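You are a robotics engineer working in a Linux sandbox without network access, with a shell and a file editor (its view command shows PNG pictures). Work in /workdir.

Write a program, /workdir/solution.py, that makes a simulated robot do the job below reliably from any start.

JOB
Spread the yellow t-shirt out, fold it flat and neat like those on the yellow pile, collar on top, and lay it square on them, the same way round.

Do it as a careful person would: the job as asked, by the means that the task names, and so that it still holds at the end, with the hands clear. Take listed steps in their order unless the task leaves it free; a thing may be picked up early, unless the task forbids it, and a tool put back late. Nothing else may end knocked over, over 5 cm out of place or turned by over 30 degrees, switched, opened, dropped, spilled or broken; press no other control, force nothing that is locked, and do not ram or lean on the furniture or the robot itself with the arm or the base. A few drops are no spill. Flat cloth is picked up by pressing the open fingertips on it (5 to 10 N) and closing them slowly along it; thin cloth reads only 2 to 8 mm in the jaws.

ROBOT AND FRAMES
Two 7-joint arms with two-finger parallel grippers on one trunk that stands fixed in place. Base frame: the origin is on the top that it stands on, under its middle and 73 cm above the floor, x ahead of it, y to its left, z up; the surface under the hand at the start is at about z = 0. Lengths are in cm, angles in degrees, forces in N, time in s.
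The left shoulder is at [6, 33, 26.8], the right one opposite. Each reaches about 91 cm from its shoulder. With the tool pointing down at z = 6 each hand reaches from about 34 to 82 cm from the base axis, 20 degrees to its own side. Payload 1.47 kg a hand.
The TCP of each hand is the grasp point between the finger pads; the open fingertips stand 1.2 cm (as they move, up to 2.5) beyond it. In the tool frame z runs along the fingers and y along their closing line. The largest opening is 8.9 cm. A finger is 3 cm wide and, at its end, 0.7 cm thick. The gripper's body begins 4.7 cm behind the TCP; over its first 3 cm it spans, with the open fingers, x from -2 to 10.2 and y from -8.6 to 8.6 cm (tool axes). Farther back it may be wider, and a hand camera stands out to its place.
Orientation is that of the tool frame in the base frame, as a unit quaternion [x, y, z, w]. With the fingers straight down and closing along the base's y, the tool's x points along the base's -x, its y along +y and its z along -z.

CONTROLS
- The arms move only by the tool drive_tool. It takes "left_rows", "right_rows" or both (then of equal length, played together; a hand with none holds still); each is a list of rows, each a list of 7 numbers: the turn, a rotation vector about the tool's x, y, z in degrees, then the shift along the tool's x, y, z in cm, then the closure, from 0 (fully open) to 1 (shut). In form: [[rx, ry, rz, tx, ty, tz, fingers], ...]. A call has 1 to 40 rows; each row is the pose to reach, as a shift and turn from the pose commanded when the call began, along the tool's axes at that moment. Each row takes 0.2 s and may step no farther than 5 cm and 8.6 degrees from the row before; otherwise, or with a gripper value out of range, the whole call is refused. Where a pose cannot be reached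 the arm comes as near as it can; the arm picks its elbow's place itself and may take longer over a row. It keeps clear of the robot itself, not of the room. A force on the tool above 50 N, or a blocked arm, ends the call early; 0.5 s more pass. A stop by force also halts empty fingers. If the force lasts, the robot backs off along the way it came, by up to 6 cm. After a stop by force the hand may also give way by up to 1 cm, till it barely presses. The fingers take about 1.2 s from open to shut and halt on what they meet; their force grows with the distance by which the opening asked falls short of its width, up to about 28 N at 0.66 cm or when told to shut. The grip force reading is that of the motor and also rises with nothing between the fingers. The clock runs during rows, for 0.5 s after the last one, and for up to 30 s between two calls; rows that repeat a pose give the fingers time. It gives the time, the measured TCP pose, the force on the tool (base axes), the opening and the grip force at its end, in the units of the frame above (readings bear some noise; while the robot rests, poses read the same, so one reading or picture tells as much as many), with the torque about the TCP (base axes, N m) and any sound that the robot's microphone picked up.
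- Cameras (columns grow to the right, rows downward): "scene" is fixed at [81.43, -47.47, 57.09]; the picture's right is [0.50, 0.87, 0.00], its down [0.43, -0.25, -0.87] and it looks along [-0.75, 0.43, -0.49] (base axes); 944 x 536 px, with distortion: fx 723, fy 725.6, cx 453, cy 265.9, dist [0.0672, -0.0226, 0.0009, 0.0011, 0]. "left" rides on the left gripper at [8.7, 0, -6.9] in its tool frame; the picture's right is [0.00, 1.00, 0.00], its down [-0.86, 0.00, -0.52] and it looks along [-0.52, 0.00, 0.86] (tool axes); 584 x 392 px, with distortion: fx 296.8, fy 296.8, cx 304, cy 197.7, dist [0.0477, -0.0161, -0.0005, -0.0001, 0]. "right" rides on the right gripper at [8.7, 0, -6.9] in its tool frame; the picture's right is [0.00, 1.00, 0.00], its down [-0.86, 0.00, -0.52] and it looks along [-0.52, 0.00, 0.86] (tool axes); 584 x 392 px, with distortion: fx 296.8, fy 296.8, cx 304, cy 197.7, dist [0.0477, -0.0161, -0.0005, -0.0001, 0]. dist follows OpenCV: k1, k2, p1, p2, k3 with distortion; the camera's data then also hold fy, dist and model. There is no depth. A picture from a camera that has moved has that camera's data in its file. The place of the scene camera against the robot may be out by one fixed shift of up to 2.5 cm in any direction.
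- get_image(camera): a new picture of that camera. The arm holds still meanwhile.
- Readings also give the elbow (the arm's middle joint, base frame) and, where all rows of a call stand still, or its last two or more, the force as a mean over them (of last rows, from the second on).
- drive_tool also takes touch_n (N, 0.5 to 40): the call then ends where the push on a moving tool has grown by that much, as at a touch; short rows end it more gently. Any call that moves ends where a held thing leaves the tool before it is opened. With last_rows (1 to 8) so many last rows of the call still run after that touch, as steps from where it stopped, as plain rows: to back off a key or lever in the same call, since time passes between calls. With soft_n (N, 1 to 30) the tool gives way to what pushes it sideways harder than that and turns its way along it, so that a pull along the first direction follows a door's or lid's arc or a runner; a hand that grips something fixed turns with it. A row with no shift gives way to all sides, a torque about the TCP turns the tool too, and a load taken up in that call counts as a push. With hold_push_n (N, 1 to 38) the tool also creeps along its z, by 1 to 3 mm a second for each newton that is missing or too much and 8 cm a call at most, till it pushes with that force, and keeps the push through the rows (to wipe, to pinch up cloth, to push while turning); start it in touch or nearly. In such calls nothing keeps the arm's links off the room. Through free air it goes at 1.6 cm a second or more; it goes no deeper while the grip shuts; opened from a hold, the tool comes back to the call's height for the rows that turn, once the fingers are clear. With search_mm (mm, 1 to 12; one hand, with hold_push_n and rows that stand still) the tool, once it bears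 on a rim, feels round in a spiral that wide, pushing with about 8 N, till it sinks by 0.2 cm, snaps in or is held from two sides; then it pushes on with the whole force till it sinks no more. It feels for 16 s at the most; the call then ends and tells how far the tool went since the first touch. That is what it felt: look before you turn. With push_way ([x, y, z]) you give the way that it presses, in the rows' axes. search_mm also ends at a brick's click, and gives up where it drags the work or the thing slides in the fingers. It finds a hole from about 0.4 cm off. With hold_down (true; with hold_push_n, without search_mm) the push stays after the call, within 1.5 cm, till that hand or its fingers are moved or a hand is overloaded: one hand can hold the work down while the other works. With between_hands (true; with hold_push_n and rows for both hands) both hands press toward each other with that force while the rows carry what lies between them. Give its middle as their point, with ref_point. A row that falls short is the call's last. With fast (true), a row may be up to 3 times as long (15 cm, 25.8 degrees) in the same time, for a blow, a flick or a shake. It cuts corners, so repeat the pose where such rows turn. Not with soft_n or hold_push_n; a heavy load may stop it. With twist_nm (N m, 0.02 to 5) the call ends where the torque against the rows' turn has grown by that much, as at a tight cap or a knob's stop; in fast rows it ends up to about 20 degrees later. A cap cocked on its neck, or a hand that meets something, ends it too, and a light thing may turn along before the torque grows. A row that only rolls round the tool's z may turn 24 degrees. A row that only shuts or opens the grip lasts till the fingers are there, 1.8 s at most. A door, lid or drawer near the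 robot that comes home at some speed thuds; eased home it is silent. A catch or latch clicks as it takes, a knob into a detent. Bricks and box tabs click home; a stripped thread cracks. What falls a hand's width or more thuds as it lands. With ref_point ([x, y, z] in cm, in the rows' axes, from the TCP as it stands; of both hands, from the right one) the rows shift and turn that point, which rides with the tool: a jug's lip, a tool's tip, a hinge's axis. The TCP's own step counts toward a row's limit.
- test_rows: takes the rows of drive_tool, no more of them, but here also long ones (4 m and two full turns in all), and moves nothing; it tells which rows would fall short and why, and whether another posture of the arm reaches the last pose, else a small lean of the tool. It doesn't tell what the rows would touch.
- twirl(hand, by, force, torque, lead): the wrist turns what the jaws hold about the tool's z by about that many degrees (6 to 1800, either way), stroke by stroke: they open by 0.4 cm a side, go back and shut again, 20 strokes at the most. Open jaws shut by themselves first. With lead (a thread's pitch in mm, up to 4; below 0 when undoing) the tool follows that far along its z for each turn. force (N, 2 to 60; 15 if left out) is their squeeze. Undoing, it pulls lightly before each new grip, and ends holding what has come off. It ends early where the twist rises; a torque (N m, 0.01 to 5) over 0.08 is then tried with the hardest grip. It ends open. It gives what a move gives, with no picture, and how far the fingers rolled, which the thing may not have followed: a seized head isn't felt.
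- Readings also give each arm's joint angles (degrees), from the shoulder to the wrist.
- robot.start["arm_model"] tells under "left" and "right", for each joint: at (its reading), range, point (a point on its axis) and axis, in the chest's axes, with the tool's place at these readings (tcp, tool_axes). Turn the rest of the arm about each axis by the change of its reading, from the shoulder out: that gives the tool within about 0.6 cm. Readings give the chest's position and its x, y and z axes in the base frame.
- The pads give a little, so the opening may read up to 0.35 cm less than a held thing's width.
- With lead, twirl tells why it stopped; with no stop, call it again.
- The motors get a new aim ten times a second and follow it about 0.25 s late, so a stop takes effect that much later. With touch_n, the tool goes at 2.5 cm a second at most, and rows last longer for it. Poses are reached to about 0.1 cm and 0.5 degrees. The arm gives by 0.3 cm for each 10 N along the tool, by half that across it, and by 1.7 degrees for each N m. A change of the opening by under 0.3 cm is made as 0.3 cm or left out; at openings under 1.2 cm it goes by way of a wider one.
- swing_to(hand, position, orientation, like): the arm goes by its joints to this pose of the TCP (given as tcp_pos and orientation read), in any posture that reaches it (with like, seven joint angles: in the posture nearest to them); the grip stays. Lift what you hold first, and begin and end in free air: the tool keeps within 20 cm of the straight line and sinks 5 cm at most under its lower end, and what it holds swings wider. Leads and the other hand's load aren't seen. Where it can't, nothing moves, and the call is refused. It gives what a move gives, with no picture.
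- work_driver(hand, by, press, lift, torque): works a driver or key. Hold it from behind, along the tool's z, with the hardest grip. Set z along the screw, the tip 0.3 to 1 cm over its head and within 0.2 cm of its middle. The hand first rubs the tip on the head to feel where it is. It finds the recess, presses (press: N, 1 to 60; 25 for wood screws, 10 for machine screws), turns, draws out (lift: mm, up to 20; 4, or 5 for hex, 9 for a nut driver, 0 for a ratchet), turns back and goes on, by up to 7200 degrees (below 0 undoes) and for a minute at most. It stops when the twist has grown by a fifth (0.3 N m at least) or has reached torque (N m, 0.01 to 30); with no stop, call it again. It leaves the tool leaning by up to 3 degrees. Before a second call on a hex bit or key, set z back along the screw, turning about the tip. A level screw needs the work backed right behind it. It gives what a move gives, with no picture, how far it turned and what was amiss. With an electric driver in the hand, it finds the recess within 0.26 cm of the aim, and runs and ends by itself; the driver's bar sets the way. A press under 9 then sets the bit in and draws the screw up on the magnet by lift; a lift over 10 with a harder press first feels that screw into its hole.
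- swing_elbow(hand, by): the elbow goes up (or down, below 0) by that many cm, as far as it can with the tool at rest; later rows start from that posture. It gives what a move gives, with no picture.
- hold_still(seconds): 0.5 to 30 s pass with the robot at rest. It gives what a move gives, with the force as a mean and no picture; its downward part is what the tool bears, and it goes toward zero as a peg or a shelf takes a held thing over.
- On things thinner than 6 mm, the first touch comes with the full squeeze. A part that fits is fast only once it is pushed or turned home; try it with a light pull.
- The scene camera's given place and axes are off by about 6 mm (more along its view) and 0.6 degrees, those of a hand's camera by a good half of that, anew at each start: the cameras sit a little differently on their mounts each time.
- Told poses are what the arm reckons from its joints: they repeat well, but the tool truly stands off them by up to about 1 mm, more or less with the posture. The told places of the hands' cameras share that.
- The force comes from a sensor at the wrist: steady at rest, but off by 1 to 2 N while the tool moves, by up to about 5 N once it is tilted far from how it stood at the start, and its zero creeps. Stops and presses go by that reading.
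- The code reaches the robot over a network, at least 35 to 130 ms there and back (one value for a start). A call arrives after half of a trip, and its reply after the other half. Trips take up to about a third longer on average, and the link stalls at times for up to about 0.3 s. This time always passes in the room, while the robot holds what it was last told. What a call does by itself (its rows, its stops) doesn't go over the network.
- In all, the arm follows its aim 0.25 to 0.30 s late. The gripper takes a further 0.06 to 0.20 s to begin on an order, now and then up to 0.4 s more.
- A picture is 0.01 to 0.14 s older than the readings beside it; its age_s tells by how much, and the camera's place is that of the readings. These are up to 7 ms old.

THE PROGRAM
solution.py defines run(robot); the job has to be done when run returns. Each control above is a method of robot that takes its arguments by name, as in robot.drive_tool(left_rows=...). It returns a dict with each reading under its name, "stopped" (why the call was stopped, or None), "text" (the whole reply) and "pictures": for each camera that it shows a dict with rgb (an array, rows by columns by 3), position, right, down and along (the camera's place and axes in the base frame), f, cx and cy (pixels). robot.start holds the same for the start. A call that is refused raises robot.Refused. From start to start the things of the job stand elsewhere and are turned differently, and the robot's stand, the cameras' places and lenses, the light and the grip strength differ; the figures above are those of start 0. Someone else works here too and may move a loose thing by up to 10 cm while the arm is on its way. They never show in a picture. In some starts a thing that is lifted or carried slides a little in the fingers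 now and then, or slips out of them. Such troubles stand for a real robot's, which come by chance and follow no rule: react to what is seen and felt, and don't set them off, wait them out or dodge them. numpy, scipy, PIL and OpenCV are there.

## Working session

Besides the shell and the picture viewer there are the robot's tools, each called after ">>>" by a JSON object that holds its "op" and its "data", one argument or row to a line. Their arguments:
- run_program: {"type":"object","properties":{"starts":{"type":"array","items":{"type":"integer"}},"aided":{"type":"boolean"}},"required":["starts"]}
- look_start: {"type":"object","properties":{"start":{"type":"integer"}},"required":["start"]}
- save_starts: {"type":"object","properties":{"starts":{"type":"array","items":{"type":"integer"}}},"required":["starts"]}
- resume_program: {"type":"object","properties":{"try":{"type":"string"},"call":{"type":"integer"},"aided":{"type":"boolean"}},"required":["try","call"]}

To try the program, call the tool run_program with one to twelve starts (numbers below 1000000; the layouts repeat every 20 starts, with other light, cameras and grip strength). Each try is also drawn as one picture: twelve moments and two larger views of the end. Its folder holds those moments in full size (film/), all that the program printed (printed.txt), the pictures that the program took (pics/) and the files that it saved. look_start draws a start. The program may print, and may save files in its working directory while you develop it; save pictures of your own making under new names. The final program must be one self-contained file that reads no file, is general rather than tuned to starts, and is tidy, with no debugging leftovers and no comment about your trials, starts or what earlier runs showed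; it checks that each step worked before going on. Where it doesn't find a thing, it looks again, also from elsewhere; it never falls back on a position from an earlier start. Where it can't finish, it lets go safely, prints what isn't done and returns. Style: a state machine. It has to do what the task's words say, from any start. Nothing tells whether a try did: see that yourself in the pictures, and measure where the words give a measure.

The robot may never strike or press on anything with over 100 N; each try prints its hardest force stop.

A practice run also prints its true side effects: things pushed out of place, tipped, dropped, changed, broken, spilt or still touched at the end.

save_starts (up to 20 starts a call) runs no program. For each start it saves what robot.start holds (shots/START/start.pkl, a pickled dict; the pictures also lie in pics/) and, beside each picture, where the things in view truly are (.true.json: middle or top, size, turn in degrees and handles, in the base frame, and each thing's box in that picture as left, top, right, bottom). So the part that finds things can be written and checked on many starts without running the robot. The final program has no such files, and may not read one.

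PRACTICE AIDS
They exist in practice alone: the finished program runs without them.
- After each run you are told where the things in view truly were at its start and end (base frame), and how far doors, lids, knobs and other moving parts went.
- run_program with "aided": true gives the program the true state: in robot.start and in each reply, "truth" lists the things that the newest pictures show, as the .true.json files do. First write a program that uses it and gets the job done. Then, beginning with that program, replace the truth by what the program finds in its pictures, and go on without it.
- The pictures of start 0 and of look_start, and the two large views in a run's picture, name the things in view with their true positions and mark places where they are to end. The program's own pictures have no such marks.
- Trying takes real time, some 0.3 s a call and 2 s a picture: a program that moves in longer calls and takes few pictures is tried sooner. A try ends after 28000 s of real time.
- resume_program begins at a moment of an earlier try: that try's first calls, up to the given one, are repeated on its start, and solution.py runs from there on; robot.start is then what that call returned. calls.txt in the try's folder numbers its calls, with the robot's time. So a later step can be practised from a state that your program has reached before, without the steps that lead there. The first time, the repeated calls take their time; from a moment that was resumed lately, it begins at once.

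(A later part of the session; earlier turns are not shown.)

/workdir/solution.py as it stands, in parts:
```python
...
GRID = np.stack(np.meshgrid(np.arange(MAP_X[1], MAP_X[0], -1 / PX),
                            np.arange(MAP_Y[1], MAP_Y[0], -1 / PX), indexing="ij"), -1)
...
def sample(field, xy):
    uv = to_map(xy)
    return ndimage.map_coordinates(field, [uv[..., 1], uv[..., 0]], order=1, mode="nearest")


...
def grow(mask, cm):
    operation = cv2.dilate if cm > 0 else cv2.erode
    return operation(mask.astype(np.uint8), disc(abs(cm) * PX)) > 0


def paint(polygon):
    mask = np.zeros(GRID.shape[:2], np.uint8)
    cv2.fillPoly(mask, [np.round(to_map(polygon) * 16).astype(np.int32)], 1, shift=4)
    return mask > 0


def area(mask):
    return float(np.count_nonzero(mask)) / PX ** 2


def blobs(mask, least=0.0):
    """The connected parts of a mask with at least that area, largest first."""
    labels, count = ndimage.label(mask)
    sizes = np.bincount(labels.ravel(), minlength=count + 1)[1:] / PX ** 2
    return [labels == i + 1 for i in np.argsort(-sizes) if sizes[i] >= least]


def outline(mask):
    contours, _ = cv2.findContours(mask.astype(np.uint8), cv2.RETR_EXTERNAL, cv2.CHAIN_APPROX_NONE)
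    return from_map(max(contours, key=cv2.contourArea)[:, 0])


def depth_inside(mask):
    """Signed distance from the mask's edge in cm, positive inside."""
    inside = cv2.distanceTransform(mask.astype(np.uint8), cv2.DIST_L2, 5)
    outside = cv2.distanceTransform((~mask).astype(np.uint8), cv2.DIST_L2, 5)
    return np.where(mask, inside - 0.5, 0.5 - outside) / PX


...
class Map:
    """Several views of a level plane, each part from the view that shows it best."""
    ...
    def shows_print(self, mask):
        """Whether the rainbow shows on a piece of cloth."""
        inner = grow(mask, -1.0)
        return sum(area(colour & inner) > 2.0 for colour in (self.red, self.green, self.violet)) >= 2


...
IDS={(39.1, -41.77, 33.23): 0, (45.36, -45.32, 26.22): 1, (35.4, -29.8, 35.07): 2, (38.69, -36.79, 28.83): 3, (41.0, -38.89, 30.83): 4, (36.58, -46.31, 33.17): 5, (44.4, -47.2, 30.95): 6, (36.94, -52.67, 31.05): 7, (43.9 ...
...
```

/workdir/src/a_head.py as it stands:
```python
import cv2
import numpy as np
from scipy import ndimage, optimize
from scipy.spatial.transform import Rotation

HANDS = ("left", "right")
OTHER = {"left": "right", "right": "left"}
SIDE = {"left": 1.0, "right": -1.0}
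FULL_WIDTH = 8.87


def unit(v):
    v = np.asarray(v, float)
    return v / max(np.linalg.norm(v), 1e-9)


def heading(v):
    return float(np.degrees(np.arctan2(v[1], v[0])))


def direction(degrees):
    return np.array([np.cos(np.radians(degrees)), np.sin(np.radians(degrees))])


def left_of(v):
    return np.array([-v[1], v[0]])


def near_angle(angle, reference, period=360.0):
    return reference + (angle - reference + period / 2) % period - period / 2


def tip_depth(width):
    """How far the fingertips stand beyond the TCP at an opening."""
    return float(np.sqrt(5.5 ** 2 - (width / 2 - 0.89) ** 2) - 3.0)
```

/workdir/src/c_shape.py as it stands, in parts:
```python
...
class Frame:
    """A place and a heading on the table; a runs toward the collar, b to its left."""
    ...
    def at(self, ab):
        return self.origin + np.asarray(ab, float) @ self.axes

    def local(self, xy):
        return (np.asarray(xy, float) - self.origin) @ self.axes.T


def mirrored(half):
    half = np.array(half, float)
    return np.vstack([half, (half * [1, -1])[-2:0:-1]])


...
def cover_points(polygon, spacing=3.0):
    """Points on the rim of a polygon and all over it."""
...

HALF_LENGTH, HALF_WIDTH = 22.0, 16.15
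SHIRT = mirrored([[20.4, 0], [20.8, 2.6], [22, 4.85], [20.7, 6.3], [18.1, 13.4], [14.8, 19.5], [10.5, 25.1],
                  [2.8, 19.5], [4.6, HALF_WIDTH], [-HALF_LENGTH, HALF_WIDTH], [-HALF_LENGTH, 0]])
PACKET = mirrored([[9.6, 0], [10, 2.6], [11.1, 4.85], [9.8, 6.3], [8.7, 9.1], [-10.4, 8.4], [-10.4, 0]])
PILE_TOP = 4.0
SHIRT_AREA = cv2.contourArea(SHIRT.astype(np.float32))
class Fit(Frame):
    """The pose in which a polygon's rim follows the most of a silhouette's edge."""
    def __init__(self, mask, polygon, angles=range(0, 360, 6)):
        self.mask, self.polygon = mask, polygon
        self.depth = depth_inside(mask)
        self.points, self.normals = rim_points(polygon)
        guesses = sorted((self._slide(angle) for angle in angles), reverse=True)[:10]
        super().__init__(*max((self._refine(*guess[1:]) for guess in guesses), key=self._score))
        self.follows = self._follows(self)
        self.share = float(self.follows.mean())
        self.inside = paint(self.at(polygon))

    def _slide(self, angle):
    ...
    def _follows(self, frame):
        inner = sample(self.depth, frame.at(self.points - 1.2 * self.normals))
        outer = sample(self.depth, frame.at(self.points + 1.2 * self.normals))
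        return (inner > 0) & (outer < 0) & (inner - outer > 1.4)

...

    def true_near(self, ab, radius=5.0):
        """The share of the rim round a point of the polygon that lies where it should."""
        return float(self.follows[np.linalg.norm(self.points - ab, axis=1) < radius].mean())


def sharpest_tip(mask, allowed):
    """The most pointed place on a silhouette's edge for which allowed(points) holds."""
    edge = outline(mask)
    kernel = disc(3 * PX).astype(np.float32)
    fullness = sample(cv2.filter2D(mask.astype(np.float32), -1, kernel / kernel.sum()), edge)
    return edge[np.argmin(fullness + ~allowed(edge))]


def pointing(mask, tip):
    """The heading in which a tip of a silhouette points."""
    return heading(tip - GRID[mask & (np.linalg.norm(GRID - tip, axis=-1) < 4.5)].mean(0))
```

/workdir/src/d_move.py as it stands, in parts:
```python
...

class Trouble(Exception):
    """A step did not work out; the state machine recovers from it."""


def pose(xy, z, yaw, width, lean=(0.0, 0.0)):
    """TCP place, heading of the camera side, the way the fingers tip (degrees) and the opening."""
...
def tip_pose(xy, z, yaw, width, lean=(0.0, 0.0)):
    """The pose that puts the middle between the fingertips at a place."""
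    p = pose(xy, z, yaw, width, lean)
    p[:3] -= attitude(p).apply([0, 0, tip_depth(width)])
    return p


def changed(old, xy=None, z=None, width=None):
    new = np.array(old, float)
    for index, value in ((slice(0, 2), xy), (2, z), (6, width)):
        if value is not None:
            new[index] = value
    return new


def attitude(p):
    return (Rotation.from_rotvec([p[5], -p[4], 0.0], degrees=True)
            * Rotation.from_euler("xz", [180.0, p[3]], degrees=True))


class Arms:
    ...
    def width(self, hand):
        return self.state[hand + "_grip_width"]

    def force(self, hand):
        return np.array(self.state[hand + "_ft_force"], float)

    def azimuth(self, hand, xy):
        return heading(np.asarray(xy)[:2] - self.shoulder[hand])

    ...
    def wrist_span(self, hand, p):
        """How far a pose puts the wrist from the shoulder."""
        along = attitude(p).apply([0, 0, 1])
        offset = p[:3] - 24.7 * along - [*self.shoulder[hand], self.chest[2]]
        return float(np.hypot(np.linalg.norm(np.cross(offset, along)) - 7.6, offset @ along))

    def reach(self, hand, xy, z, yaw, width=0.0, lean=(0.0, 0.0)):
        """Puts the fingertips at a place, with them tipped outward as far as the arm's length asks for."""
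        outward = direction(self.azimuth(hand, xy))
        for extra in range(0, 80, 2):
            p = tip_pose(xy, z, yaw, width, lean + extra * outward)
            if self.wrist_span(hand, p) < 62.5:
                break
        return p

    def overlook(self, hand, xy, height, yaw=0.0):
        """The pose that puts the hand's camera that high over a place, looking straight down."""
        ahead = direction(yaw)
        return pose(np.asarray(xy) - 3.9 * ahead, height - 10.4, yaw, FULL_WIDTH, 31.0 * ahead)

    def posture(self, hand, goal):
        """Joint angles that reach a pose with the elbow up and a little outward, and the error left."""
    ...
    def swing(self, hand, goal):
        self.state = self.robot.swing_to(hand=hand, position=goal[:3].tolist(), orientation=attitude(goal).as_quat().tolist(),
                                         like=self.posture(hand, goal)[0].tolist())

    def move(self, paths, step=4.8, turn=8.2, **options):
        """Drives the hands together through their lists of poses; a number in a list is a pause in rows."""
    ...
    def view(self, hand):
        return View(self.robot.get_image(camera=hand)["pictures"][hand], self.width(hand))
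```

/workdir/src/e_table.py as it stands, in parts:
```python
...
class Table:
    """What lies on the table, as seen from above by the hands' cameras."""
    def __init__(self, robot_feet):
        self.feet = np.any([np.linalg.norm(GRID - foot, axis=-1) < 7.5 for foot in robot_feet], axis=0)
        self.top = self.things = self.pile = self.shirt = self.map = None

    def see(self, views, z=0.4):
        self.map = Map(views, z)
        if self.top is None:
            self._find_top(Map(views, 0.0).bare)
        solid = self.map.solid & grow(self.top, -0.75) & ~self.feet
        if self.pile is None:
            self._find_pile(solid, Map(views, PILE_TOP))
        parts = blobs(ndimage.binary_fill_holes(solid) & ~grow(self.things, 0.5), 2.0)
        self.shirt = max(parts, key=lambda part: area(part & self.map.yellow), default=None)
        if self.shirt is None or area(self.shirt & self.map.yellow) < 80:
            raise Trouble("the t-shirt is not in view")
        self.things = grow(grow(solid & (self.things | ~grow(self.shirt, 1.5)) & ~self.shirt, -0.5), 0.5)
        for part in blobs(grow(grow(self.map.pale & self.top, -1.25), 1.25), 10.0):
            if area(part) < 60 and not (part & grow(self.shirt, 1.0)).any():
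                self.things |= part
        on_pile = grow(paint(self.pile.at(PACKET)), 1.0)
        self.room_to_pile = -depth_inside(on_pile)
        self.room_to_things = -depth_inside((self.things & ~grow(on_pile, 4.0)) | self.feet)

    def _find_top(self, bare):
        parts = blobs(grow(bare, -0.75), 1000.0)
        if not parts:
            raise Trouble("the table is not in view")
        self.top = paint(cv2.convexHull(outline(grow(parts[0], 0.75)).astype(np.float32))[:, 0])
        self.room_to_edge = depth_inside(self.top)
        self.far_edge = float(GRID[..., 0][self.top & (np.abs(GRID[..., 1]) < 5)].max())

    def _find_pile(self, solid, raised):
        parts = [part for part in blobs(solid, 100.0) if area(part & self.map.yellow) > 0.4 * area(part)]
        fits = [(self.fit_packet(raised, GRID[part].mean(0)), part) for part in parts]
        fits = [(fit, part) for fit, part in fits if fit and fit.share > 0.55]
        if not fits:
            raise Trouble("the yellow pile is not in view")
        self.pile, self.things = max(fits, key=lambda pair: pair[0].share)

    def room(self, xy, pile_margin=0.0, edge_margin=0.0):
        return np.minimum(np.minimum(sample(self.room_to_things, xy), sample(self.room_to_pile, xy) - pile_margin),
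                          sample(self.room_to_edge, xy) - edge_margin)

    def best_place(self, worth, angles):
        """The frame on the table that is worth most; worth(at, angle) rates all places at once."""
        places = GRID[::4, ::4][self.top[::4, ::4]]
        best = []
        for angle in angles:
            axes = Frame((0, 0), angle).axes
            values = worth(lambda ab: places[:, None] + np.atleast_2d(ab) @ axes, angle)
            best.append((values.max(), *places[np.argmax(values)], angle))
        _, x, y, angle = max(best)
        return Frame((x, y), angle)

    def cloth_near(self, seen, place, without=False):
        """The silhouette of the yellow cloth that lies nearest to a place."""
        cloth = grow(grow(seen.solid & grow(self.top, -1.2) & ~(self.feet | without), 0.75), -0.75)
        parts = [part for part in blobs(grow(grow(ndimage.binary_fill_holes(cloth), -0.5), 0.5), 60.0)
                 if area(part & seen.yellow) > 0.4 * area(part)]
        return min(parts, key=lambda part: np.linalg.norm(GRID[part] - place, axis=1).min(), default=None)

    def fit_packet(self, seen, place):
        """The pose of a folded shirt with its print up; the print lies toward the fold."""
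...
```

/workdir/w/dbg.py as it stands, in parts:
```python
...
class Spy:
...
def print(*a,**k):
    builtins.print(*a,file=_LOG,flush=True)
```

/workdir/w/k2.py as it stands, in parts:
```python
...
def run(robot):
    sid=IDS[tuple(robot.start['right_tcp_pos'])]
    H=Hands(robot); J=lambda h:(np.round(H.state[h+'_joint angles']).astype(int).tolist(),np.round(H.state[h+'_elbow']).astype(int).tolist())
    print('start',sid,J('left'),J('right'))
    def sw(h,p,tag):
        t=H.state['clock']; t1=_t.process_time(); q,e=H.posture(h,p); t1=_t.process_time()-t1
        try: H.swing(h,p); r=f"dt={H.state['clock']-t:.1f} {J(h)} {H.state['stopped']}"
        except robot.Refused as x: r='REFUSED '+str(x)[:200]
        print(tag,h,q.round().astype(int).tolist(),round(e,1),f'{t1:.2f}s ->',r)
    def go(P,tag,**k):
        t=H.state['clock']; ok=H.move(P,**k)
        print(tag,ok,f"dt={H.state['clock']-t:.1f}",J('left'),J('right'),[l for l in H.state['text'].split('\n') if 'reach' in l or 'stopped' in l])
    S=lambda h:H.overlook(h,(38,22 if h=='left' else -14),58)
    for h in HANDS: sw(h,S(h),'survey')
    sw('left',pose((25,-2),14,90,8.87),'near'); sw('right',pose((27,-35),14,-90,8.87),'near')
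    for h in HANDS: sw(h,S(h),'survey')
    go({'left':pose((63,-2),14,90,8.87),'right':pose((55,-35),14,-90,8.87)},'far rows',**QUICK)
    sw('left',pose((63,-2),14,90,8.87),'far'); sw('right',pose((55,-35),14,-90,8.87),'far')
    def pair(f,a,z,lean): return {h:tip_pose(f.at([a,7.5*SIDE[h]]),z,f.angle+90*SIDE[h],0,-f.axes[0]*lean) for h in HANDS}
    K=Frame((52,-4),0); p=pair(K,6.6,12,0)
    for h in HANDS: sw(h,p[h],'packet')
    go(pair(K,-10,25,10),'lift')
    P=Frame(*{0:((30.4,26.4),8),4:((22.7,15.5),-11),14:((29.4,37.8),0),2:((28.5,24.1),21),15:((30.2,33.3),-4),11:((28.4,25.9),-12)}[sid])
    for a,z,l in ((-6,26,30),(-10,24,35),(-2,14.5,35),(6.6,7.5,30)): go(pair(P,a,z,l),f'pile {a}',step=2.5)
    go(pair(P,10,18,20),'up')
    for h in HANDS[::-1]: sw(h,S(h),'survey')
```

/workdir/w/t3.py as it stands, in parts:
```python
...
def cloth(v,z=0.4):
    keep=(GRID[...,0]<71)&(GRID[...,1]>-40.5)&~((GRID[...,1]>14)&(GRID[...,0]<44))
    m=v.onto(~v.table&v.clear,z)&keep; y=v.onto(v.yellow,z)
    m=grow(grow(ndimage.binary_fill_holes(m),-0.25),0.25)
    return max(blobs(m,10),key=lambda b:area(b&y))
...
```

```bash
cd /workdir && python3 - <<'E'
import re
p='src/c_shape.py'; s=open(p).read()
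s=s.replace('''PACKET = mirrored(''','''FOLD_LINE = 9.1
STRIP = mirrored([[20.4, 0], [20.8, 2.6], [22, 4.85], [20.7, 6.3], [19.7, FOLD_LINE], [-HALF_LENGTH, FOLD_LINE],
                  [-HALF_LENGTH, 0]])
PACKET = mirrored(''')
s=s.replace('''HALF_LENGTH, HALF_WIDTH = 22.0, 16.15
''','''HALF_LENGTH, HALF_WIDTH = 22.0, 16.15
SLEEVE, HEM = np.array([10.5, 25.1]), np.array([-HALF_LENGTH, HALF_WIDTH])
''').replace("[14.8, 19.5], [10.5, 25.1],\n                  [2.8, 19.5], [4.6, HALF_WIDTH], [-HALF_LENGTH, HALF_WIDTH],","[14.8, 19.5], SLEEVE,\n                  [2.8, 19.5], [4.6, HALF_WIDTH], HEM,")
i=s.index('    def true_near'); j=s.index('def sharpest_tip')
s=s[:i]+'''    def lag(self, ab, radius):
        """How far the silhouette round a point of the polygon is off its place, and how well it matches there."""
        near = np.linalg.norm(self.points - ab, axis=1) < radius
        rim, normals = self.at(self.points[near]), self.normals[near] @ self.axes
        shifts = np.stack(np.meshgrid(*[np.arange(-8, 8.1, 0.5)] * 2), -1).reshape(-1, 1, 2)
        inner, outer = (np.clip(sample(self.depth, rim + sign * normals + shifts), -1, 1) for sign in (-1, 1))
        match = (inner - outer).mean(1) / 2
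        best = np.argmax(match - 0.012 * np.linalg.norm(shifts[:, 0], axis=1))
        return shifts[best, 0], float(match[best])

    def corner(self, ab, angle):
        """The point of the silhouette round a corner of the polygon that stands out farthest along a local heading."""
        rim = outline(self.mask)
        apart = np.linalg.norm(rim - self.at(ab), axis=1)
        return rim[np.argmax(rim @ direction(self.angle + angle) - 0.15 * apart - 3 * np.maximum(apart - 8, 0))]

    def edge(self, inside, angle):
        """Where the silhouette ends on the way from a place along a heading."""
        way = np.asarray(inside) + np.arange(0, 30, 0.1)[:, None] * direction(angle)
        on_cloth = np.nonzero(sample(self.depth, way) > 0)[0]
        if not len(on_cloth):
            raise Trouble("the cloth's edge is not where it should be")
        return way[on_cloth[np.argmax(np.diff(on_cloth, append=999) > 10)]]

    def centre_between_sides(self, stations):
        """Lays the frame's axis midway between the side edges at these stations; returns the widths there."""
        sides = np.array([[self.edge(self.at([a, 0]), self.angle + turn) for turn in (90, -90)] for a in stations])
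        slope, offset = np.polyfit(*self.local(sides.mean(1)).T, 1)
        Frame.__init__(self, self.at([0, offset]), self.angle + np.degrees(np.arctan(slope)))
        return np.linalg.norm(sides[:, 0] - sides[:, 1], axis=1)

    def excess(self, margin):
        """The area of the silhouette that lies farther than a margin outside the polygon."""
        return area(self.mask & ~grow(paint(self.at(self.polygon)), margin))

    def lack(self, margin):
        """The area farther than a margin inside the polygon that the silhouette leaves bare."""
        return area(~self.mask & grow(paint(self.at(self.polygon)), -margin))


'''+s[j:]
s=s.replace("        self.inside = paint(self.at(polygon))\n","").replace('''        self.follows = self._follows(self)
        self.share = float(self.follows.mean())
''','''        self.share = float(self._follows(self).mean())
''')
open(p,'w').write(s)

p='src/d_move.py'; s=open(p).read()
t='''class Trouble(Exception):
    """A step did not work out; the state machine recovers from it."""


'''
s=s.replace(t,'')
i=s.index('    def reach('); j=s.index('    def overlook')
s=s[:i]+'''    def reach(self, hand, xy, z, yaw, width=0.0, lean=(0.0, 0.0)):
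        """Puts the fingertips at a place, with them tipped outward or inward as far as the arm asks for."""
        outward = direction(self.azimuth(hand, xy)) * (1 if self.radius(hand, xy) > 40 else -1)
        for extra in range(0, 80, 2):
            p = tip_pose(xy, z, yaw, width, lean + extra * outward)
            if 13.0 < self.wrist_span(hand, p) < 62.5:
                break
        return p

'''+s[j:]
open(p,'w').write(s)
p='src/a_head.py'; s=open(p).read()
s=s.replace("def unit(v):",t+"def unit(v):"); open(p,'w').write(s)

p='src/e_table.py'; s=open(p).read()
i=s.index('    def see('); j=s.index('    def _find_top')
s=s[:i]+'''    def see(self, views):
        """Finds the pile, the loose t-shirt and the other things anew."""
        self.map = Map(views, 0.5)
        if self.top is None:
            self._find_top(Map(views, 0.0).bare)
        solid = self.map.solid & grow(self.top, -0.5) & ~self.feet
        self._find_pile(solid, Map(views, PILE_TOP))
        parts = blobs(ndimage.binary_fill_holes(solid) & ~grow(self.things, 0.5), 2.0)
        shirt = max(parts, key=lambda part: area(part & self.map.yellow), default=None)
        if shirt is None or area(shirt & self.map.yellow) < 80:
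            raise Trouble("the t-shirt is not in view")
        self.shirt = shirt
        self.things = grow(grow(solid & (self.things | ~grow(shirt, 1.5)) & ~shirt, -0.5), 0.5)
        for part in blobs(grow(grow(self.map.pale & self.top, -1.25), 1.25), 10.0):
            if area(part) < 60 and not (part & grow(shirt, 1.0)).any():
                self.things |= part
        on_pile = grow(paint(self.pile.at(PACKET)), 1.0)
        self.room_to_pile = -depth_inside(on_pile)
        self.room_to_things = -depth_inside(self.things & ~grow(on_pile, 4.0))
        self.room_to_feet = -depth_inside(self.feet)

'''+s[j:]
i=s.index('    def _find_pile('); j=s.index('    def best_place')
s=s[:i]+'''    def _find_pile(self, solid, raised):
        """Takes the pile's pose wherever it stands free; while cloth touches it, the last pose holds."""
        parts = [part for part in blobs(solid, 100.0) if area(part & self.map.yellow) > 0.4 * area(part)]
        if self.pile is not None:
            parts = [part for part in parts if area(part) < 560
                     and np.linalg.norm(GRID[part].mean(0) - self.pile.origin) < 13]
        fits = [(self.fit_packet(raised, GRID[part].mean(0)), part) for part in parts]
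        fits = [(fit, part) for fit, part in fits if fit and fit.share > 0.55]
        if fits:
            self.pile, part = max(fits, key=lambda pair: pair[0].share)
            self.things |= part
        elif self.pile is None:
            raise Trouble("the yellow pile is not in view")

    def room(self, xy, pile_margin=0.0, edge_margin=0.0):
        """The distance of places from whatever is in the way."""
        return np.min([sample(self.room_to_things, xy), sample(self.room_to_feet, xy) + 2.0,
                       sample(self.room_to_pile, xy) - pile_margin, sample(self.room_to_edge, xy) - edge_margin], axis=0)

    def can_pinch(self, xy):
        return ((sample(self.room_to_edge, xy) > 2.5) & (sample(self.room_to_pile, xy) > 2.5)
                & (sample(self.room_to_things, xy) > 2.5))

'''+s[j:]
s=s.replace("        self.top = self.things = self.pile = self.shirt = self.map = None","        self.things = np.zeros(GRID.shape[:2], bool)\n        self.top = self.pile = self.shirt = self.map = None")
open(p,'w').write(s)
E
cat > src/f_cloth.py <<'E'
# ---------------------------------------------------------------- handling cloth

QUICK = dict(step=11.0, turn=21.0, fast=True)
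HOVER = 15.0
TIP_WIDTH = 4.0
GAP = 0.4


class Hands(Arms):
    """The arms' ways with cloth."""

    def go(self, paths, **options):
        if not self.move(paths, **options):
            raise Trouble("a move was cut short: " + str(self.state["stopped"] or "out of reach"))

    def follow(self, stations, **options):
        """Takes both hands through a list of stations: poses for both, or pauses in rows."""
        self.go({h: [s if np.isscalar(s) else s[h] for s in stations] for h in HANDS}, **options)

    def travel(self, goals):
        """Lifts the empty hands and takes them to poses in free air, each arm in its easiest posture."""
        low = {h: self.raised(h) for h in goals if self.now(h)[2] < HOVER - 4}
        if low:
            self.move(low)
        waiting = list(goals)
        for _ in range(2):
            for hand in list(waiting):
                try:
                    self.swing(hand, goals[hand])
                    waiting.remove(hand)
                except self.robot.Refused:
                    pass
        if waiting or any(abs(self.width(h) - goal[6]) > 0.8 for h, goal in goals.items()):
            self.go(goals, **QUICK)
        self.asked_width.update({h: goal[6] for h, goal in goals.items()})

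    def survey_pose(self, hand):
        return self.overlook(hand, (31, 26 if hand == "left" else -8), 66)

    def waiting_pose(self, hand):
        return self.reach(hand, (36, 52 * SIDE[hand]), 36, 20 * SIDE[hand], FULL_WIDTH)

    def raised(self, hand, z=HOVER):
        now = self.now(hand)
        return changed(now, z=max(z, now[2]))

    def pair(self, frame, a, half_span, z, lean=0.0, width=0.0):
        """The hands back to back on either side of a frame's axis, the fingers tipped against it."""
        return {h: self.reach(h, frame.at([a, half_span * SIDE[h]]), z, frame.angle + 90 * SIDE[h], width,
                              -lean * frame.axes[0]) for h in HANDS}

    def camera_side(self, hand, stations):
        """The half turns to add to the headings at these (place, heading) stations, to spare the wrist."""
        def strain(offset):
            twists = [angle + offset - self.azimuth(hand, xy) for xy, angle in stations]
            return max(10 * (abs(t) - 150) for t in twists + [150]) + np.mean(np.abs(np.subtract(twists, 55 * SIDE[hand])))
        return min((-360, -180, 0, 180, 360), key=strain)

    def holds(self, hand):
        return self.asked_width[hand] == 0 and self.width(hand) > 0.08

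    def check_hold(self, hands=HANDS):
        for hand in hands:
            if not self.holds(hand):
                raise Trouble(f"the {hand} hand holds no cloth")

    def _press_and_shut(self, down):
        self.go({h: changed(p, z=p[2] + 3.5) for h, p in down.items()})
        rest = {h: self.force(h)[2] for h in down}
        self.go({h: [changed(p, z=p[2] + 1.2), p, 1] for h, p in down.items()})
        for _ in range(3):
            error = {h: self.force(h)[2] - rest[h] - 7.5 for h in down}
            if max(map(abs, error.values())) < 4.0:
                break
            self.go({h: [changed(self.now(h), z=self.now(h)[2] + np.clip(e / 25, -0.35, 0.6)), 1]
                     for h, e in error.items()})
        self.go({h: changed(self.now(h), width=0.0) for h in down})

    def _pinch(self, down, inward):
        """Pinches at these poses; a hand that catches nothing tries again farther in. Returns how far."""
        self.travel({h: self.reach(h, p[:2], HOVER - 2, p[3], p[6], p[4:6]) for h, p in down.items()})
        deeper = {h: 0.0 for h in down}
        for attempt in range(3):
            empty = [h for h in down if attempt == 0 or not self.holds(h)]
            if not empty:
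                break
            if attempt:
                self.go({h: [changed(self.now(h), z=down[h][2] + 3), changed(down[h], z=down[h][2] + 3), 2] for h in empty})
                deeper.update({h: 0.8 * attempt for h in empty})
            self._press_and_shut({h: changed(down[h], xy=down[h][:2] + deeper[h] * inward[h]) for h in empty})
        self.check_hold(down)
        return deeper

    def pinch_tips(self, tips):
        """Pinches across a tip of the cloth, given for each hand as (place, outward heading, yaw)."""
        self._pinch({h: tip_pose(xy, 0.05, yaw, TIP_WIDTH) for h, (xy, _, yaw) in tips.items()},
                    {h: -direction(out) for h, (_, out, _) in tips.items()})

    def pinch_edges(self, edges, layers, width):
        """Gathers an edge of the cloth, given for each hand as (place, outward heading, yaw), between the pads.

        The outer finger stands on the table and the inner one on the cloth. Returns the length gathered.
        """
        tilt = 1.5 + 1.2 * layers
        z = (width / 2 + 0.7) * np.sin(np.radians(tilt)) - 0.1 - 0.03 * layers
        down = {h: tip_pose(xy + (GAP - width / 2) * direction(out), z, yaw, width, -tilt * direction(out))
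                for h, (xy, out, yaw) in edges.items()}
        deeper = self._pinch(down, {h: -direction(out) for h, (_, out, _) in edges.items()})
        return {h: width - GAP + deeper[h] for h in edges}

    def tip(self, hand):
        now = self.now(hand)
        return now[:3] + attitude(now).apply([0, 0, tip_depth(now[6])])

    def span(self):
        return float(np.linalg.norm(self.tip("left") - self.tip("right")))

    def stretch(self, most):
        """Draws the hands apart till the cloth is taut, and returns the span that leaves it just slack."""
        if most - self.span() < 1.0:
            return most
        left, right = self.now("left"), self.now("right")
        shift = unit(left[:2] - right[:2]) * (most - self.span()) / 2
        free = self.move({"left": changed(left, xy=left[:2] + shift), "right": changed(right, xy=right[:2] - shift)},
                         step=0.4, touch_n=3.5)
        self.check_hold()
        return self.span() - (0.0 if free else 0.8)

    def let_go(self, hands):
        opened = {h: changed(self.now(h), width=TIP_WIDTH) for h in hands}
        self.go(opened)
        self.go({h: changed(p, z=max(p[2] + 6, HOVER)) for h, p in opened.items()})

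    def brush_off(self, way, z, length=4.5):
        """Opens both hands and brushes the edge that they held outward along a heading, at a height."""
        tips, yaws = {h: self.tip(h) for h in HANDS}, {h: self.now(h)[3] for h in HANDS}
        self.go({h: changed(self.now(h), z=self.now(h)[2] + 0.3, width=3.0) for h in HANDS})
        self.follow([{h: self.reach(h, tips[h][:2] + along * direction(way), height, yaws[h], 3.0) for h in HANDS}
                     for along, height in ((0.5, z + 0.2), (length, z), (length + 0.7, z + 2.5))], step=2.0)
        self.go({h: self.reach(h, tips[h][:2] + length * direction(way), max(HOVER - 2, z + 8), yaws[h], 3.0) for h in HANDS})

    def fold(self, edges, targets, way, layers, width, height, lean):
        """Takes an edge of the cloth over, along a heading, so that it comes to lie at the targets."""
        along = direction(way)
        yaws = {h: near_angle(way + 90, 90 * SIDE[h], 180) for h in HANDS}
        bite = self.pinch_edges({h: (edges[h], way + 180, yaws[h]) for h in HANDS}, layers, width)
        starts = {h: self.tip(h)[:2] for h in HANDS}
        shifts = {h: targets[h] - bite[h] * along - starts[h] for h in HANDS}
        self.follow([{h: self.reach(h, starts[h] + shifts[h] * (1 - np.cos(np.pi * u)) / 2,
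                                    0.36 * np.linalg.norm(shifts[h]) * np.sin(np.pi * u) + (height + 0.6) * u,
                                    yaws[h], 0.0, -along * lean * max(0, 2 * u - 1)) for h in HANDS}
                     for u in np.linspace(0, 1, 11)[1:]] + [1], step=3.2)
        self.check_hold()
        self.brush_off(way, height)

    def drag(self, paths, z, step):
        """Slides cloth with the shut fingertips, along each hand's list of (place, yaw)."""
        self.travel({h: self.reach(h, path[0][0], HOVER - 2, path[0][1]) for h, path in paths.items()})
        poses = {h: [self.reach(h, xy, z, yaw) for xy, yaw in path] for h, path in paths.items()}
        self.go({h: [changed(p[0], z=p[0][2] + 1.0), p[0]] for h, p in poses.items()})
        self.move({h: [2, *p[1:], 1] for h, p in poses.items()}, step=step, hold_push_n=3.0)
        self.go({h: self.raised(h) for h in paths})


E
cat > src/g_job.py <<'E'
# ---------------------------------------------------------------- the job

TIME_LIMIT = 1000.0
NEAREST, FARTHEST = 21.0, 73.0
TIP_INSET = 2.2
EDGE_WIDTH = 3.4
EDGE_BITE = EDGE_WIDTH - GAP
HEM_GRIP = HEM + [1.9, 0.0]
SLEEVE_GRIP = SLEEVE - [0.5, 0.4]
HALF_SPAN = 7.0


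class Job:
    """The state machine: each state is a method that returns the next one."""

    def __init__(self, robot):
        self.robot = robot
        self.hands = Hands(robot)
        self.table = Table([*self.hands.shoulder.values(), (0, 0)])
        self.shape = self.diagonal = self.held_edge = None
        self.lays = self.strokes = self.turns = self.setbacks = 0
        self.undone = "the t-shirt is not spread out"

    def run(self):
        state = self.inspect_spread
        while state is not None:
            try:
                state = state()
            except (Trouble, self.robot.Refused) as trouble:
                print("Setback:", trouble)
                self.setbacks += 1
                state = self.recover if state != self.give_up else None
            if state is not None and (self.setbacks > 8 or self.time_left() < 0):
                self.setbacks = -1
                state = self.give_up
        print("Done: the folded t-shirt lies on the pile." if self.undone is None else "Not done: " + self.undone + ".")

    def time_left(self):
        return TIME_LIMIT - self.hands.state["clock"]

    def survey(self):
        self.hands.travel({h: self.hands.survey_pose(h) for h in HANDS})
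        return [self.hands.view(h) for h in HANDS]

    def look(self):
        views = self.survey()
        self.table.see(views)
        return views

    def within_reach(self, hand, xy):
        radius = np.linalg.norm(xy - self.hands.shoulder[hand], axis=-1)
        return (radius > NEAREST) & (radius < FARTHEST)

    # ------------------------------------------------------------ spreading

    def inspect_spread(self):
        self.look()
        table = self.table
        if area(table.shirt) < 0.72 * SHIRT_AREA:
            return self.draw_out if self.diagonal is None else self.take_free_corner
        self.diagonal = None
        self.shape = Fit(table.shirt, SHIRT)
        if table.map.shows_print(table.shirt) or not self.lies_foldable():
            return self.take_edge
        if self.strokes < 2 and self.pleats():
            return self.smooth
        if self.lays < 6 and max(self.flaw(side) for side in (1, -1)) > 1.0:
            return self.take_edge
        return self.fold_sides

    def draw_out(self):
        """Trails the heap by a tip, then by the tail that shows, so that two opposite corners come out."""
        hands, table = self.hands, self.table
        self.lays = 0
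        self.undone = "the t-shirt is not spread out"
        tip = sharpest_tip(table.shirt, lambda xy: self.within_reach("left", xy) & table.can_pinch(xy))
        if not self.within_reach("left", tip):
            raise Trouble("no tip of the t-shirt is within reach")
        hands.travel({"right": hands.waiting_pose("right")})
        self.pinch_tip("left", table.shirt, tip)
        end = self.trail("left")
        hands.let_go(["left"])
        hands.travel({"left": hands.waiting_pose("left")})
        self.pinch_tail("right", end)
        self.pinch_tail("left", self.trail("right"))
        return self.lay_diagonal

    def pinch_tip(self, hand, mask, tip):
        out = near_angle(pointing(mask, tip), 90 * SIDE[hand])
        spot = tip - TIP_INSET * direction(out)
        yaw = out + self.hands.camera_side(hand, [(spot, out), ((30, 20 * SIDE[hand]), 90 * SIDE[hand])])
        self.hands.pinch_tips({hand: (spot, out, yaw)})
        return yaw - out + 90 * SIDE[hand]

    def trail(self, hand):
        """Lifts the cloth clear of the table and lays it down behind the hand, toward that hand's side."""
        hands, table, side = self.hands, self.table, SIDE[hand]
        x = table.far_edge - 13
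        ys = side * np.arange(0, 38)
        free = np.cumprod(sample(table.room_to_things, np.c_[np.full(len(ys), x), ys]) > 9)
        end = np.array([x, ys[np.argmax(free * np.abs(ys))]])
        start = (min(x - 3, 50), np.clip(end[1] - 52 * side, -17, 17))
        hands.go({hand: [hands.raised(hand), hands.reach(hand, start, 54, 30 * side), 2, hands.reach(hand, end, 8, 80 * side)]})
        hands.check_hold([hand])
        return end

    def pinch_tail(self, hand, end):
        hands, table, side = self.hands, self.table, SIDE[hand]
        hands.travel({hand: hands.overlook(hand, end + [-17, 44 * side], 48)})
        seen = Map([hands.view(hand)], 0.5)
        mask = table.cloth_near(seen, end + [-4, 25 * side], table.room_to_pile < 1.5)
        if mask is None:
            raise Trouble("the trailed t-shirt is not in view")
        rim = outline(mask & grow(seen.yellow, 1.0))
        tail = rim[np.argmax(np.linalg.norm(rim - end, axis=1) * self.within_reach(hand, rim))]
        if np.linalg.norm(tail - end) < 25:
            raise Trouble("the t-shirt did not trail out")
        self.tail_yaw = self.pinch_tip(hand, mask, tail)

    def lay_diagonal(self):
        """Stretches the two held corners apart and lays what hangs between them down as a triangle."""
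        hands, table = self.hands, self.table
        yaws = {"left": self.tail_yaw, "right": -90.0}

        def line(frame, span, z):
            return {h: hands.reach(h, frame.at([0, SIDE[h] * span / 2]), z, yaws[h] + frame.angle) for h in HANDS}

        middle = (hands.now("left")[1] + hands.now("right")[1]) / 2
        hands.follow([{h: hands.raised(h, 10) for h in HANDS},
                      line(Frame((table.far_edge - 36, np.clip(middle, -8, 4)), 0), hands.span() - 2, 42), 1])
        span = hands.stretch(56)
        box = cover_points(mirrored([[7, 0], [7, span / 2 + 3], [-12, span / 2 + 1], [-29, 10], [-29, 0]]))
        goal = table.best_place(lambda at, angle: np.minimum(table.room(at(box), -3, 0).min(1), 3) - 0.02 * abs(angle)
                                + 0.02 * at([0, 0])[:, 0] @ [1, 0] - 0.03 * np.abs(at([0, 0])[:, 0, 1] + 5),
                                range(-10, 11, 5))
        start = Frame((max(goal.origin[0] - 40, 25), np.clip(goal.origin[1], -6, 3)), 0)
        hands.follow([line(start, span, 33), 1, line(goal, span, 3.2)])
        hands.check_hold()
        hands.let_go(HANDS)
        self.diagonal = goal
        return self.inspect_spread

    def take_free_corner(self):
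        """Takes the triangle's apex and one end of its base: between them runs an edge of the t-shirt."""
        hands, table = self.hands, self.table
        base, self.diagonal = self.diagonal, None
        rim = outline(table.shirt)
        apex = rim[np.argmin(base.local(rim)[:, 0])]
        ends = {h: rim[np.argmax(base.local(rim) @ [0.5, 0.87 * SIDE[h]])] for h in HANDS}
        choices = [tips for tips in ({"left": apex, "right": ends["right"]}, {"left": ends["left"], "right": apex})
                   if 24 < np.linalg.norm(tips["left"] - tips["right"]) < 40
                   and all(self.within_reach(h, xy) and sample(table.room_to_edge, xy[None])[0] > 1 for h, xy in tips.items())]
        if not choices:
            return self.draw_out
        tips = choices[0]
        place = self.work_place()
        goals = self.side_goals(Frame(place.origin + [1, 2], place.angle))
        turn = heading(goals["left"] - goals["right"]) - near_angle(heading(tips["left"] - tips["right"]), 90)
        grips, yaws = {}, {}
        for h in HANDS:
            final = heading(goals["left"] - goals["right"]) + (0 if h == "left" else -180)
            out = near_angle(pointing(table.shirt, tips[h]), final - turn)
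            spot = tips[h] - TIP_INSET * direction(out)
            offset = hands.camera_side(h, [(spot, out), (goals[h], final)])
            grips[h], yaws[h] = (spot, out, out + offset), final + offset
        hands.pinch_tips(grips)
        self.held_edge = goals, yaws, 30.5
        return self.lay_out

    def work_place(self):
        """Where the t-shirt is folded: collar to the left, in free room, with all four corners within reach."""
        table, rim = self.table, cover_points(SHIRT)

        def worth(at, angle):
            hem = np.linalg.norm(at(HEM_GRIP - [0, 1.5])[:, 0] - self.hands.shoulder["right"], axis=-1)
            return (np.minimum(table.room(at(rim), -1.0, -1.5).min(1), 3.5) + 0.8 * np.minimum(hem - NEAREST - 2.5, 0)
                    + 0.5 * np.minimum(at(SLEEVE)[:, 0, 0] - 14, 0) - 0.02 * abs(angle - 92))
        return table.best_place(worth, range(80, 111, 4))

    @staticmethod
    def side_goals(place):
        return {"left": place.at(SLEEVE_GRIP - [0, EDGE_BITE]), "right": place.at(HEM_GRIP - [0, EDGE_BITE])}

    def side_grips(self, side):
        """The places on the edge, at the sleeve and at the hem, where a side of the spread t-shirt is taken."""
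        shape, flip = self.shape, np.array([1, side])
        sleeve = shape.local(shape.corner(SLEEVE * flip, 82 * side)) + [-0.5, -5 * side]
        hem = shape.local(shape.corner(HEM * flip, 135 * side)) + [1.9, -5 * side]
        grips = {}
        for hand, inside in (("left", sleeve), ("right", hem)):
            edge = shape.edge(shape.at(inside), shape.angle + 90 * side)
            overhang = max(1.2 - sample(self.table.room_to_edge, edge[None])[0], 0.0)
            grips[hand] = edge - 2.0 * min(overhang, 1.0) * side * shape.axes[1]
        return grips

    def hem_grips(self):
        shape = self.shape
        edges = [shape.edge(shape.at(shape.local(shape.corner(HEM * [1, side], 135 * side)) + [5, -1.9 * side]),
                            shape.angle + 180) for side in (1, -1)]
        return [dict(zip(HANDS, edges)), dict(zip(HANDS, edges[::-1]))]

    def can_take(self, grips, out):
        spots = {h: xy - 1.3 * direction(out) for h, xy in grips.items()}
        return (abs(near_angle(heading(grips["left"] - grips["right"]) - 90, 0)) < 112
                and all(self.within_reach(h, xy) and sample(self.table.room_to_pile, xy[None])[0] > 1.5
                        and sample(self.table.room_to_things, xy[None])[0] > 2.0 for h, xy in spots.items()))

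    def lies_foldable(self):
        return (abs(self.shape.angle - 92) < 30
                and all(self.can_take(self.side_grips(side), self.shape.angle + 90 * side) for side in (1, -1)))

    def flaw(self, side):
        """How much is amiss at a side's two corners; about 1 is the most that can be folded."""
        shape, flip = self.shape, np.array([1, side])
        return max(np.linalg.norm(shape.corner(SLEEVE * flip, 82 * side) - shape.at(SLEEVE * flip)) / 5.0,
                   np.linalg.norm(shape.corner(HEM * flip, 135 * side) - shape.at(HEM * flip)) / 3.5)

    def take_edge(self):
        """Takes the edge from which laying out anew brings the t-shirt nearest to lying face down, collar left."""
        hands, shape = self.hands, self.shape
        face_up = self.table.map.shows_print(shape.mask)
        place = self.work_place()
        choices = []
        for side in (1, -1):
            ends_face_up = face_up == (side == 1)
            choices.append((ends_face_up + 1.2 * min(self.flaw(side), 2.0), self.side_grips(side), shape.angle + 90 * side,
                            self.side_goals(place), place.angle + 90))
        across = Frame(np.mean(list(self.side_goals(place).values()), axis=0) + [0, 3], 15)
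        for grips in self.hem_grips():
            choices.append((5.0, grips, shape.angle + 180, {h: across.at([0, 14.2 * SIDE[h]]) for h in HANDS}, 195.0))
        choices = [choice for choice in choices if self.can_take(choice[1], choice[2])]
        if not choices or self.lays > 7:
            return self.draw_out
        _, grips, out, goals, final_out = min(choices, key=lambda choice: choice[0])
        turn = near_angle(heading(goals["left"] - goals["right"]), 90) - near_angle(heading(grips["left"] - grips["right"]), 90)
        final = near_angle(final_out, out + turn, 180) + 90
        offsets = {h: hands.camera_side(h, [(grips[h], out + 90), (goals[h], final)]) for h in HANDS}
        hands.pinch_edges({h: (grips[h], out, out + 90 + offsets[h]) for h in HANDS}, 2, EDGE_WIDTH)
        self.held_edge = goals, {h: final + offsets[h] for h in HANDS}, float(np.linalg.norm(goals["left"] - goals["right"]))
        return self.lay_out

    def lay_out(self):
        """Lets the t-shirt hang from the held edge and draws it onto the table, toward the robot."""
        hands = self.hands
        goals, yaws, most = self.held_edge
        line = Frame((goals["left"] + goals["right"]) / 2, heading(goals["left"] - goals["right"]) - 90)
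        way = Frame(line.origin, line.angle - np.degrees(np.arctan(SLEEVE_RISE / most)))

        def edge(ahead, z, span, rise=SLEEVE_RISE):
            level = np.sqrt(span ** 2 - rise ** 2)
            return {h: hands.reach(h, way.at([ahead, SIDE[h] * level / 2]), z + SIDE[h] * rise / 2, yaws[h]) for h in HANDS}

        hands.follow([{h: hands.raised(h, 9) for h in HANDS}, edge(30, 49, min(hands.span() - 0.5, most)), 1])
        hands.check_hold()
        span = hands.stretch(most)
        down = {h: hands.reach(h, line.at([0, SIDE[h] * span / 2]), 1.6, yaws[h]) for h in HANDS}
        hands.follow([edge(47, 46, span), 4, edge(7, 7, span), down], step=4.2)
        hands.check_hold()
        hands.brush_off(line.angle + 165, 0.8, 3.5)
        self.lays += 1
        self.strokes = 0
        return self.inspect_spread

    def pleats(self):
        """For each hand the stroke that would pull out a pleat: at a shoulder and at the hem."""
        shape, strokes = self.shape, {}
        for hand, site, around, radius in (("left", [12, 12], [13, 13], 12), ("right", [-17, 11.5], HEM, 11)):
            lags = [(shape.lag(np.multiply(around, [1, side]), radius)[0], shape.at(np.multiply(site, [1, side])))
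                    for side in (1, -1)]
            lag, place = max(lags, key=lambda pair: np.linalg.norm(pair[0]))
            if np.linalg.norm(lag) > 1.3:
                strokes[hand] = place + lag, place - 0.3 * unit(lag)
        return strokes

    def smooth(self):
        hands = self.hands
        hands.drag({h: [(xy, hands.azimuth(h, ends[0]) + 55 * SIDE[h]) for xy in ends] for h, ends in self.pleats().items()},
                   0.25, 1.0)
        self.strokes += 1
        return self.inspect_spread

    # ------------------------------------------------------------ folding

    def fold_sides(self):
        """Folds each side, with its sleeve, onto the back."""
        shape = self.shape
        self.undone = "the t-shirt is not folded"
        for side, height in ((-1, 0.9), (1, 1.1)):
            edges, targets = self.side_grips(side), {}
            for hand, nominal in (("left", SLEEVE_GRIP), ("right", HEM_GRIP)):
                a, b = shape.local(edges[hand])
                targets[hand] = shape.at([a, side * (2 * FOLD_LINE + 0.3 - (abs(b) + nominal[1]) / 2)])
            self.hands.fold(edges, targets, shape.angle - 90 * side, 2, EDGE_WIDTH, height, 12.0)
        self.turns = 0
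        return self.inspect_strip

    def inspect_strip(self):
        self.look()
        self.shape = strip = Fit(self.table.shirt, STRIP, self.shape.angle + np.arange(-24, 25, 4))
        widths = strip.centre_between_sides([14, 4, -8, -18])
        if widths.min() < 14.5 or widths.max() > 21.5 or strip.excess(2.5) > 6 or strip.lack(3.0) > 10:
            print("Setback: the sides are not folded evenly")
            return self.inspect_spread
        if abs(near_angle(strip.angle - 175, 0)) < 22 and self.can_take(self.shoulder_grips(), strip.angle):
            return self.fold_in_half
        if self.turns >= 3:
            raise Trouble("the t-shirt does not turn")
        return self.turn_strip

    def turn_strip(self):
        """Slides the strip round till its collar points at the robot."""
        hands, table, strip = self.hands, self.table, self.shape
        rim = cover_points(STRIP)
        goal = table.best_place(lambda at, angle: np.minimum(table.room(at(rim), 1, 0).min(1), 3) - 0.03 * abs(angle - 172)
                                - 0.1 * np.linalg.norm(at([0, 0])[:, 0] - [41, -6], axis=-1), range(164, 185, 4))
        turn = near_angle(goal.angle - strip.angle, 0)
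        shares = np.linspace(0, 1, 5 + int(abs(turn) / 4))
        frames = [Frame(strip.origin + (goal.origin - strip.origin) * u, strip.angle + turn * u) for u in shares]
        paths = {}
        for hand, a in (("left", 14.0), ("right", -15.0)):
            site = [a, 6.5 * np.sign(strip.local(frames[1].at([a, 0]))[1])]
            path = [(frame.at(site), strip.angle + turn * u) for frame, u in zip(frames, shares)]
            offset = hands.camera_side(hand, [path[0], path[-1]])
            paths[hand] = [(xy, yaw + offset) for xy, yaw in path]
        hands.drag(paths, 0.45, 2.0)
        self.turns += 1
        Frame.__init__(strip, goal.origin, goal.angle)
        return self.inspect_strip

    def shoulder_grips(self):
        strip = self.shape
        return {h: strip.edge(strip.at([10, -HALF_SPAN * SIDE[h]]), strip.angle) for h in HANDS}

    def fold_in_half(self):
        """Takes the shoulders over onto the hem."""
        strip = self.shape
        hem = np.median([strip.local(strip.edge(strip.at([-10, b]), strip.angle + 180))[0] for b in (-6, -3, 0, 3, 6)])
        targets = {h: strip.at([hem - 0.2, -HALF_SPAN * SIDE[h]]) for h in HANDS}
        self.hands.fold(self.shoulder_grips(), targets, strip.angle + 180, 4, 4.2, 1.4, 25.0)
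        self.undone = "the folded t-shirt is not on the pile"
        return self.inspect_packet

    # ------------------------------------------------------------ stacking

    def inspect_packet(self):
        views = self.look()
        table = self.table
        self.shape = packet = table.fit_packet(Map(views, 1.2), GRID[table.shirt].mean(0))
        if packet is not None:
            packet.centre_between_sides([-7, -2, 3, 6])
        if packet is None or packet.excess(2.5) > 5 or packet.lack(2.5) > 8:
            print("Setback: the t-shirt is not folded neatly")
            return self.inspect_spread
        return self.stack

    def stack(self):
        """Lifts the folded t-shirt by all layers of its collar end and lays it on the pile, fold first."""
        hands, packet, pile = self.hands, self.shape, self.table.pile
        half = HALF_SPAN - 0.2
        edges = {h: packet.edge(packet.at([0, half * SIDE[h]]), packet.angle) for h in HANDS}
        bite = hands.pinch_edges({h: (edges[h] + 0.2 * packet.axes[0], packet.angle, packet.angle + 90 * SIDE[h])
                                  for h in HANDS}, 8, 4.5)
        held = np.mean([packet.local(edges[h])[0] - bite[h] for h in HANDS]) + 0.7
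        hands.follow([hands.pair(packet, a, half, z, 10) for a, z in ((held, 6), (-3, 16), (-7, 25))], step=2.5)
        hands.check_hold()
        half += CARRY_SPREAD
        hands.follow([hands.pair(pile, -7, half, 26, 30), hands.pair(pile, -10, half, 24, 35), 3], step=2.5)
        hands.check_hold()
        hands.follow([hands.pair(pile, a, half, PILE_TOP + z, lean)
                      for a, z, lean in ((-10, 17.5, 35), (-2, 10.5, 35), (held, 2.6, 30))] + [1], step=1.6)
        hands.brush_off(pile.angle, PILE_TOP + LAST_BRUSH)
        return self.inspect_pile

    def inspect_pile(self):
        pile = self.table.pile
        seen = Map(self.survey(), PILE_TOP + 1.5)
        top = self.table.fit_packet(seen, pile.origin)
        if (top is not None and np.linalg.norm(top.origin - pile.origin) < 2.0
                and abs(near_angle(top.angle - pile.angle, 0)) < 10 and top.excess(2.0) < 5):
            self.undone = None
        else:
            self.undone = "the t-shirt does not lie square on the pile"
        return None

    # ------------------------------------------------------------ setbacks

    def put_down(self):
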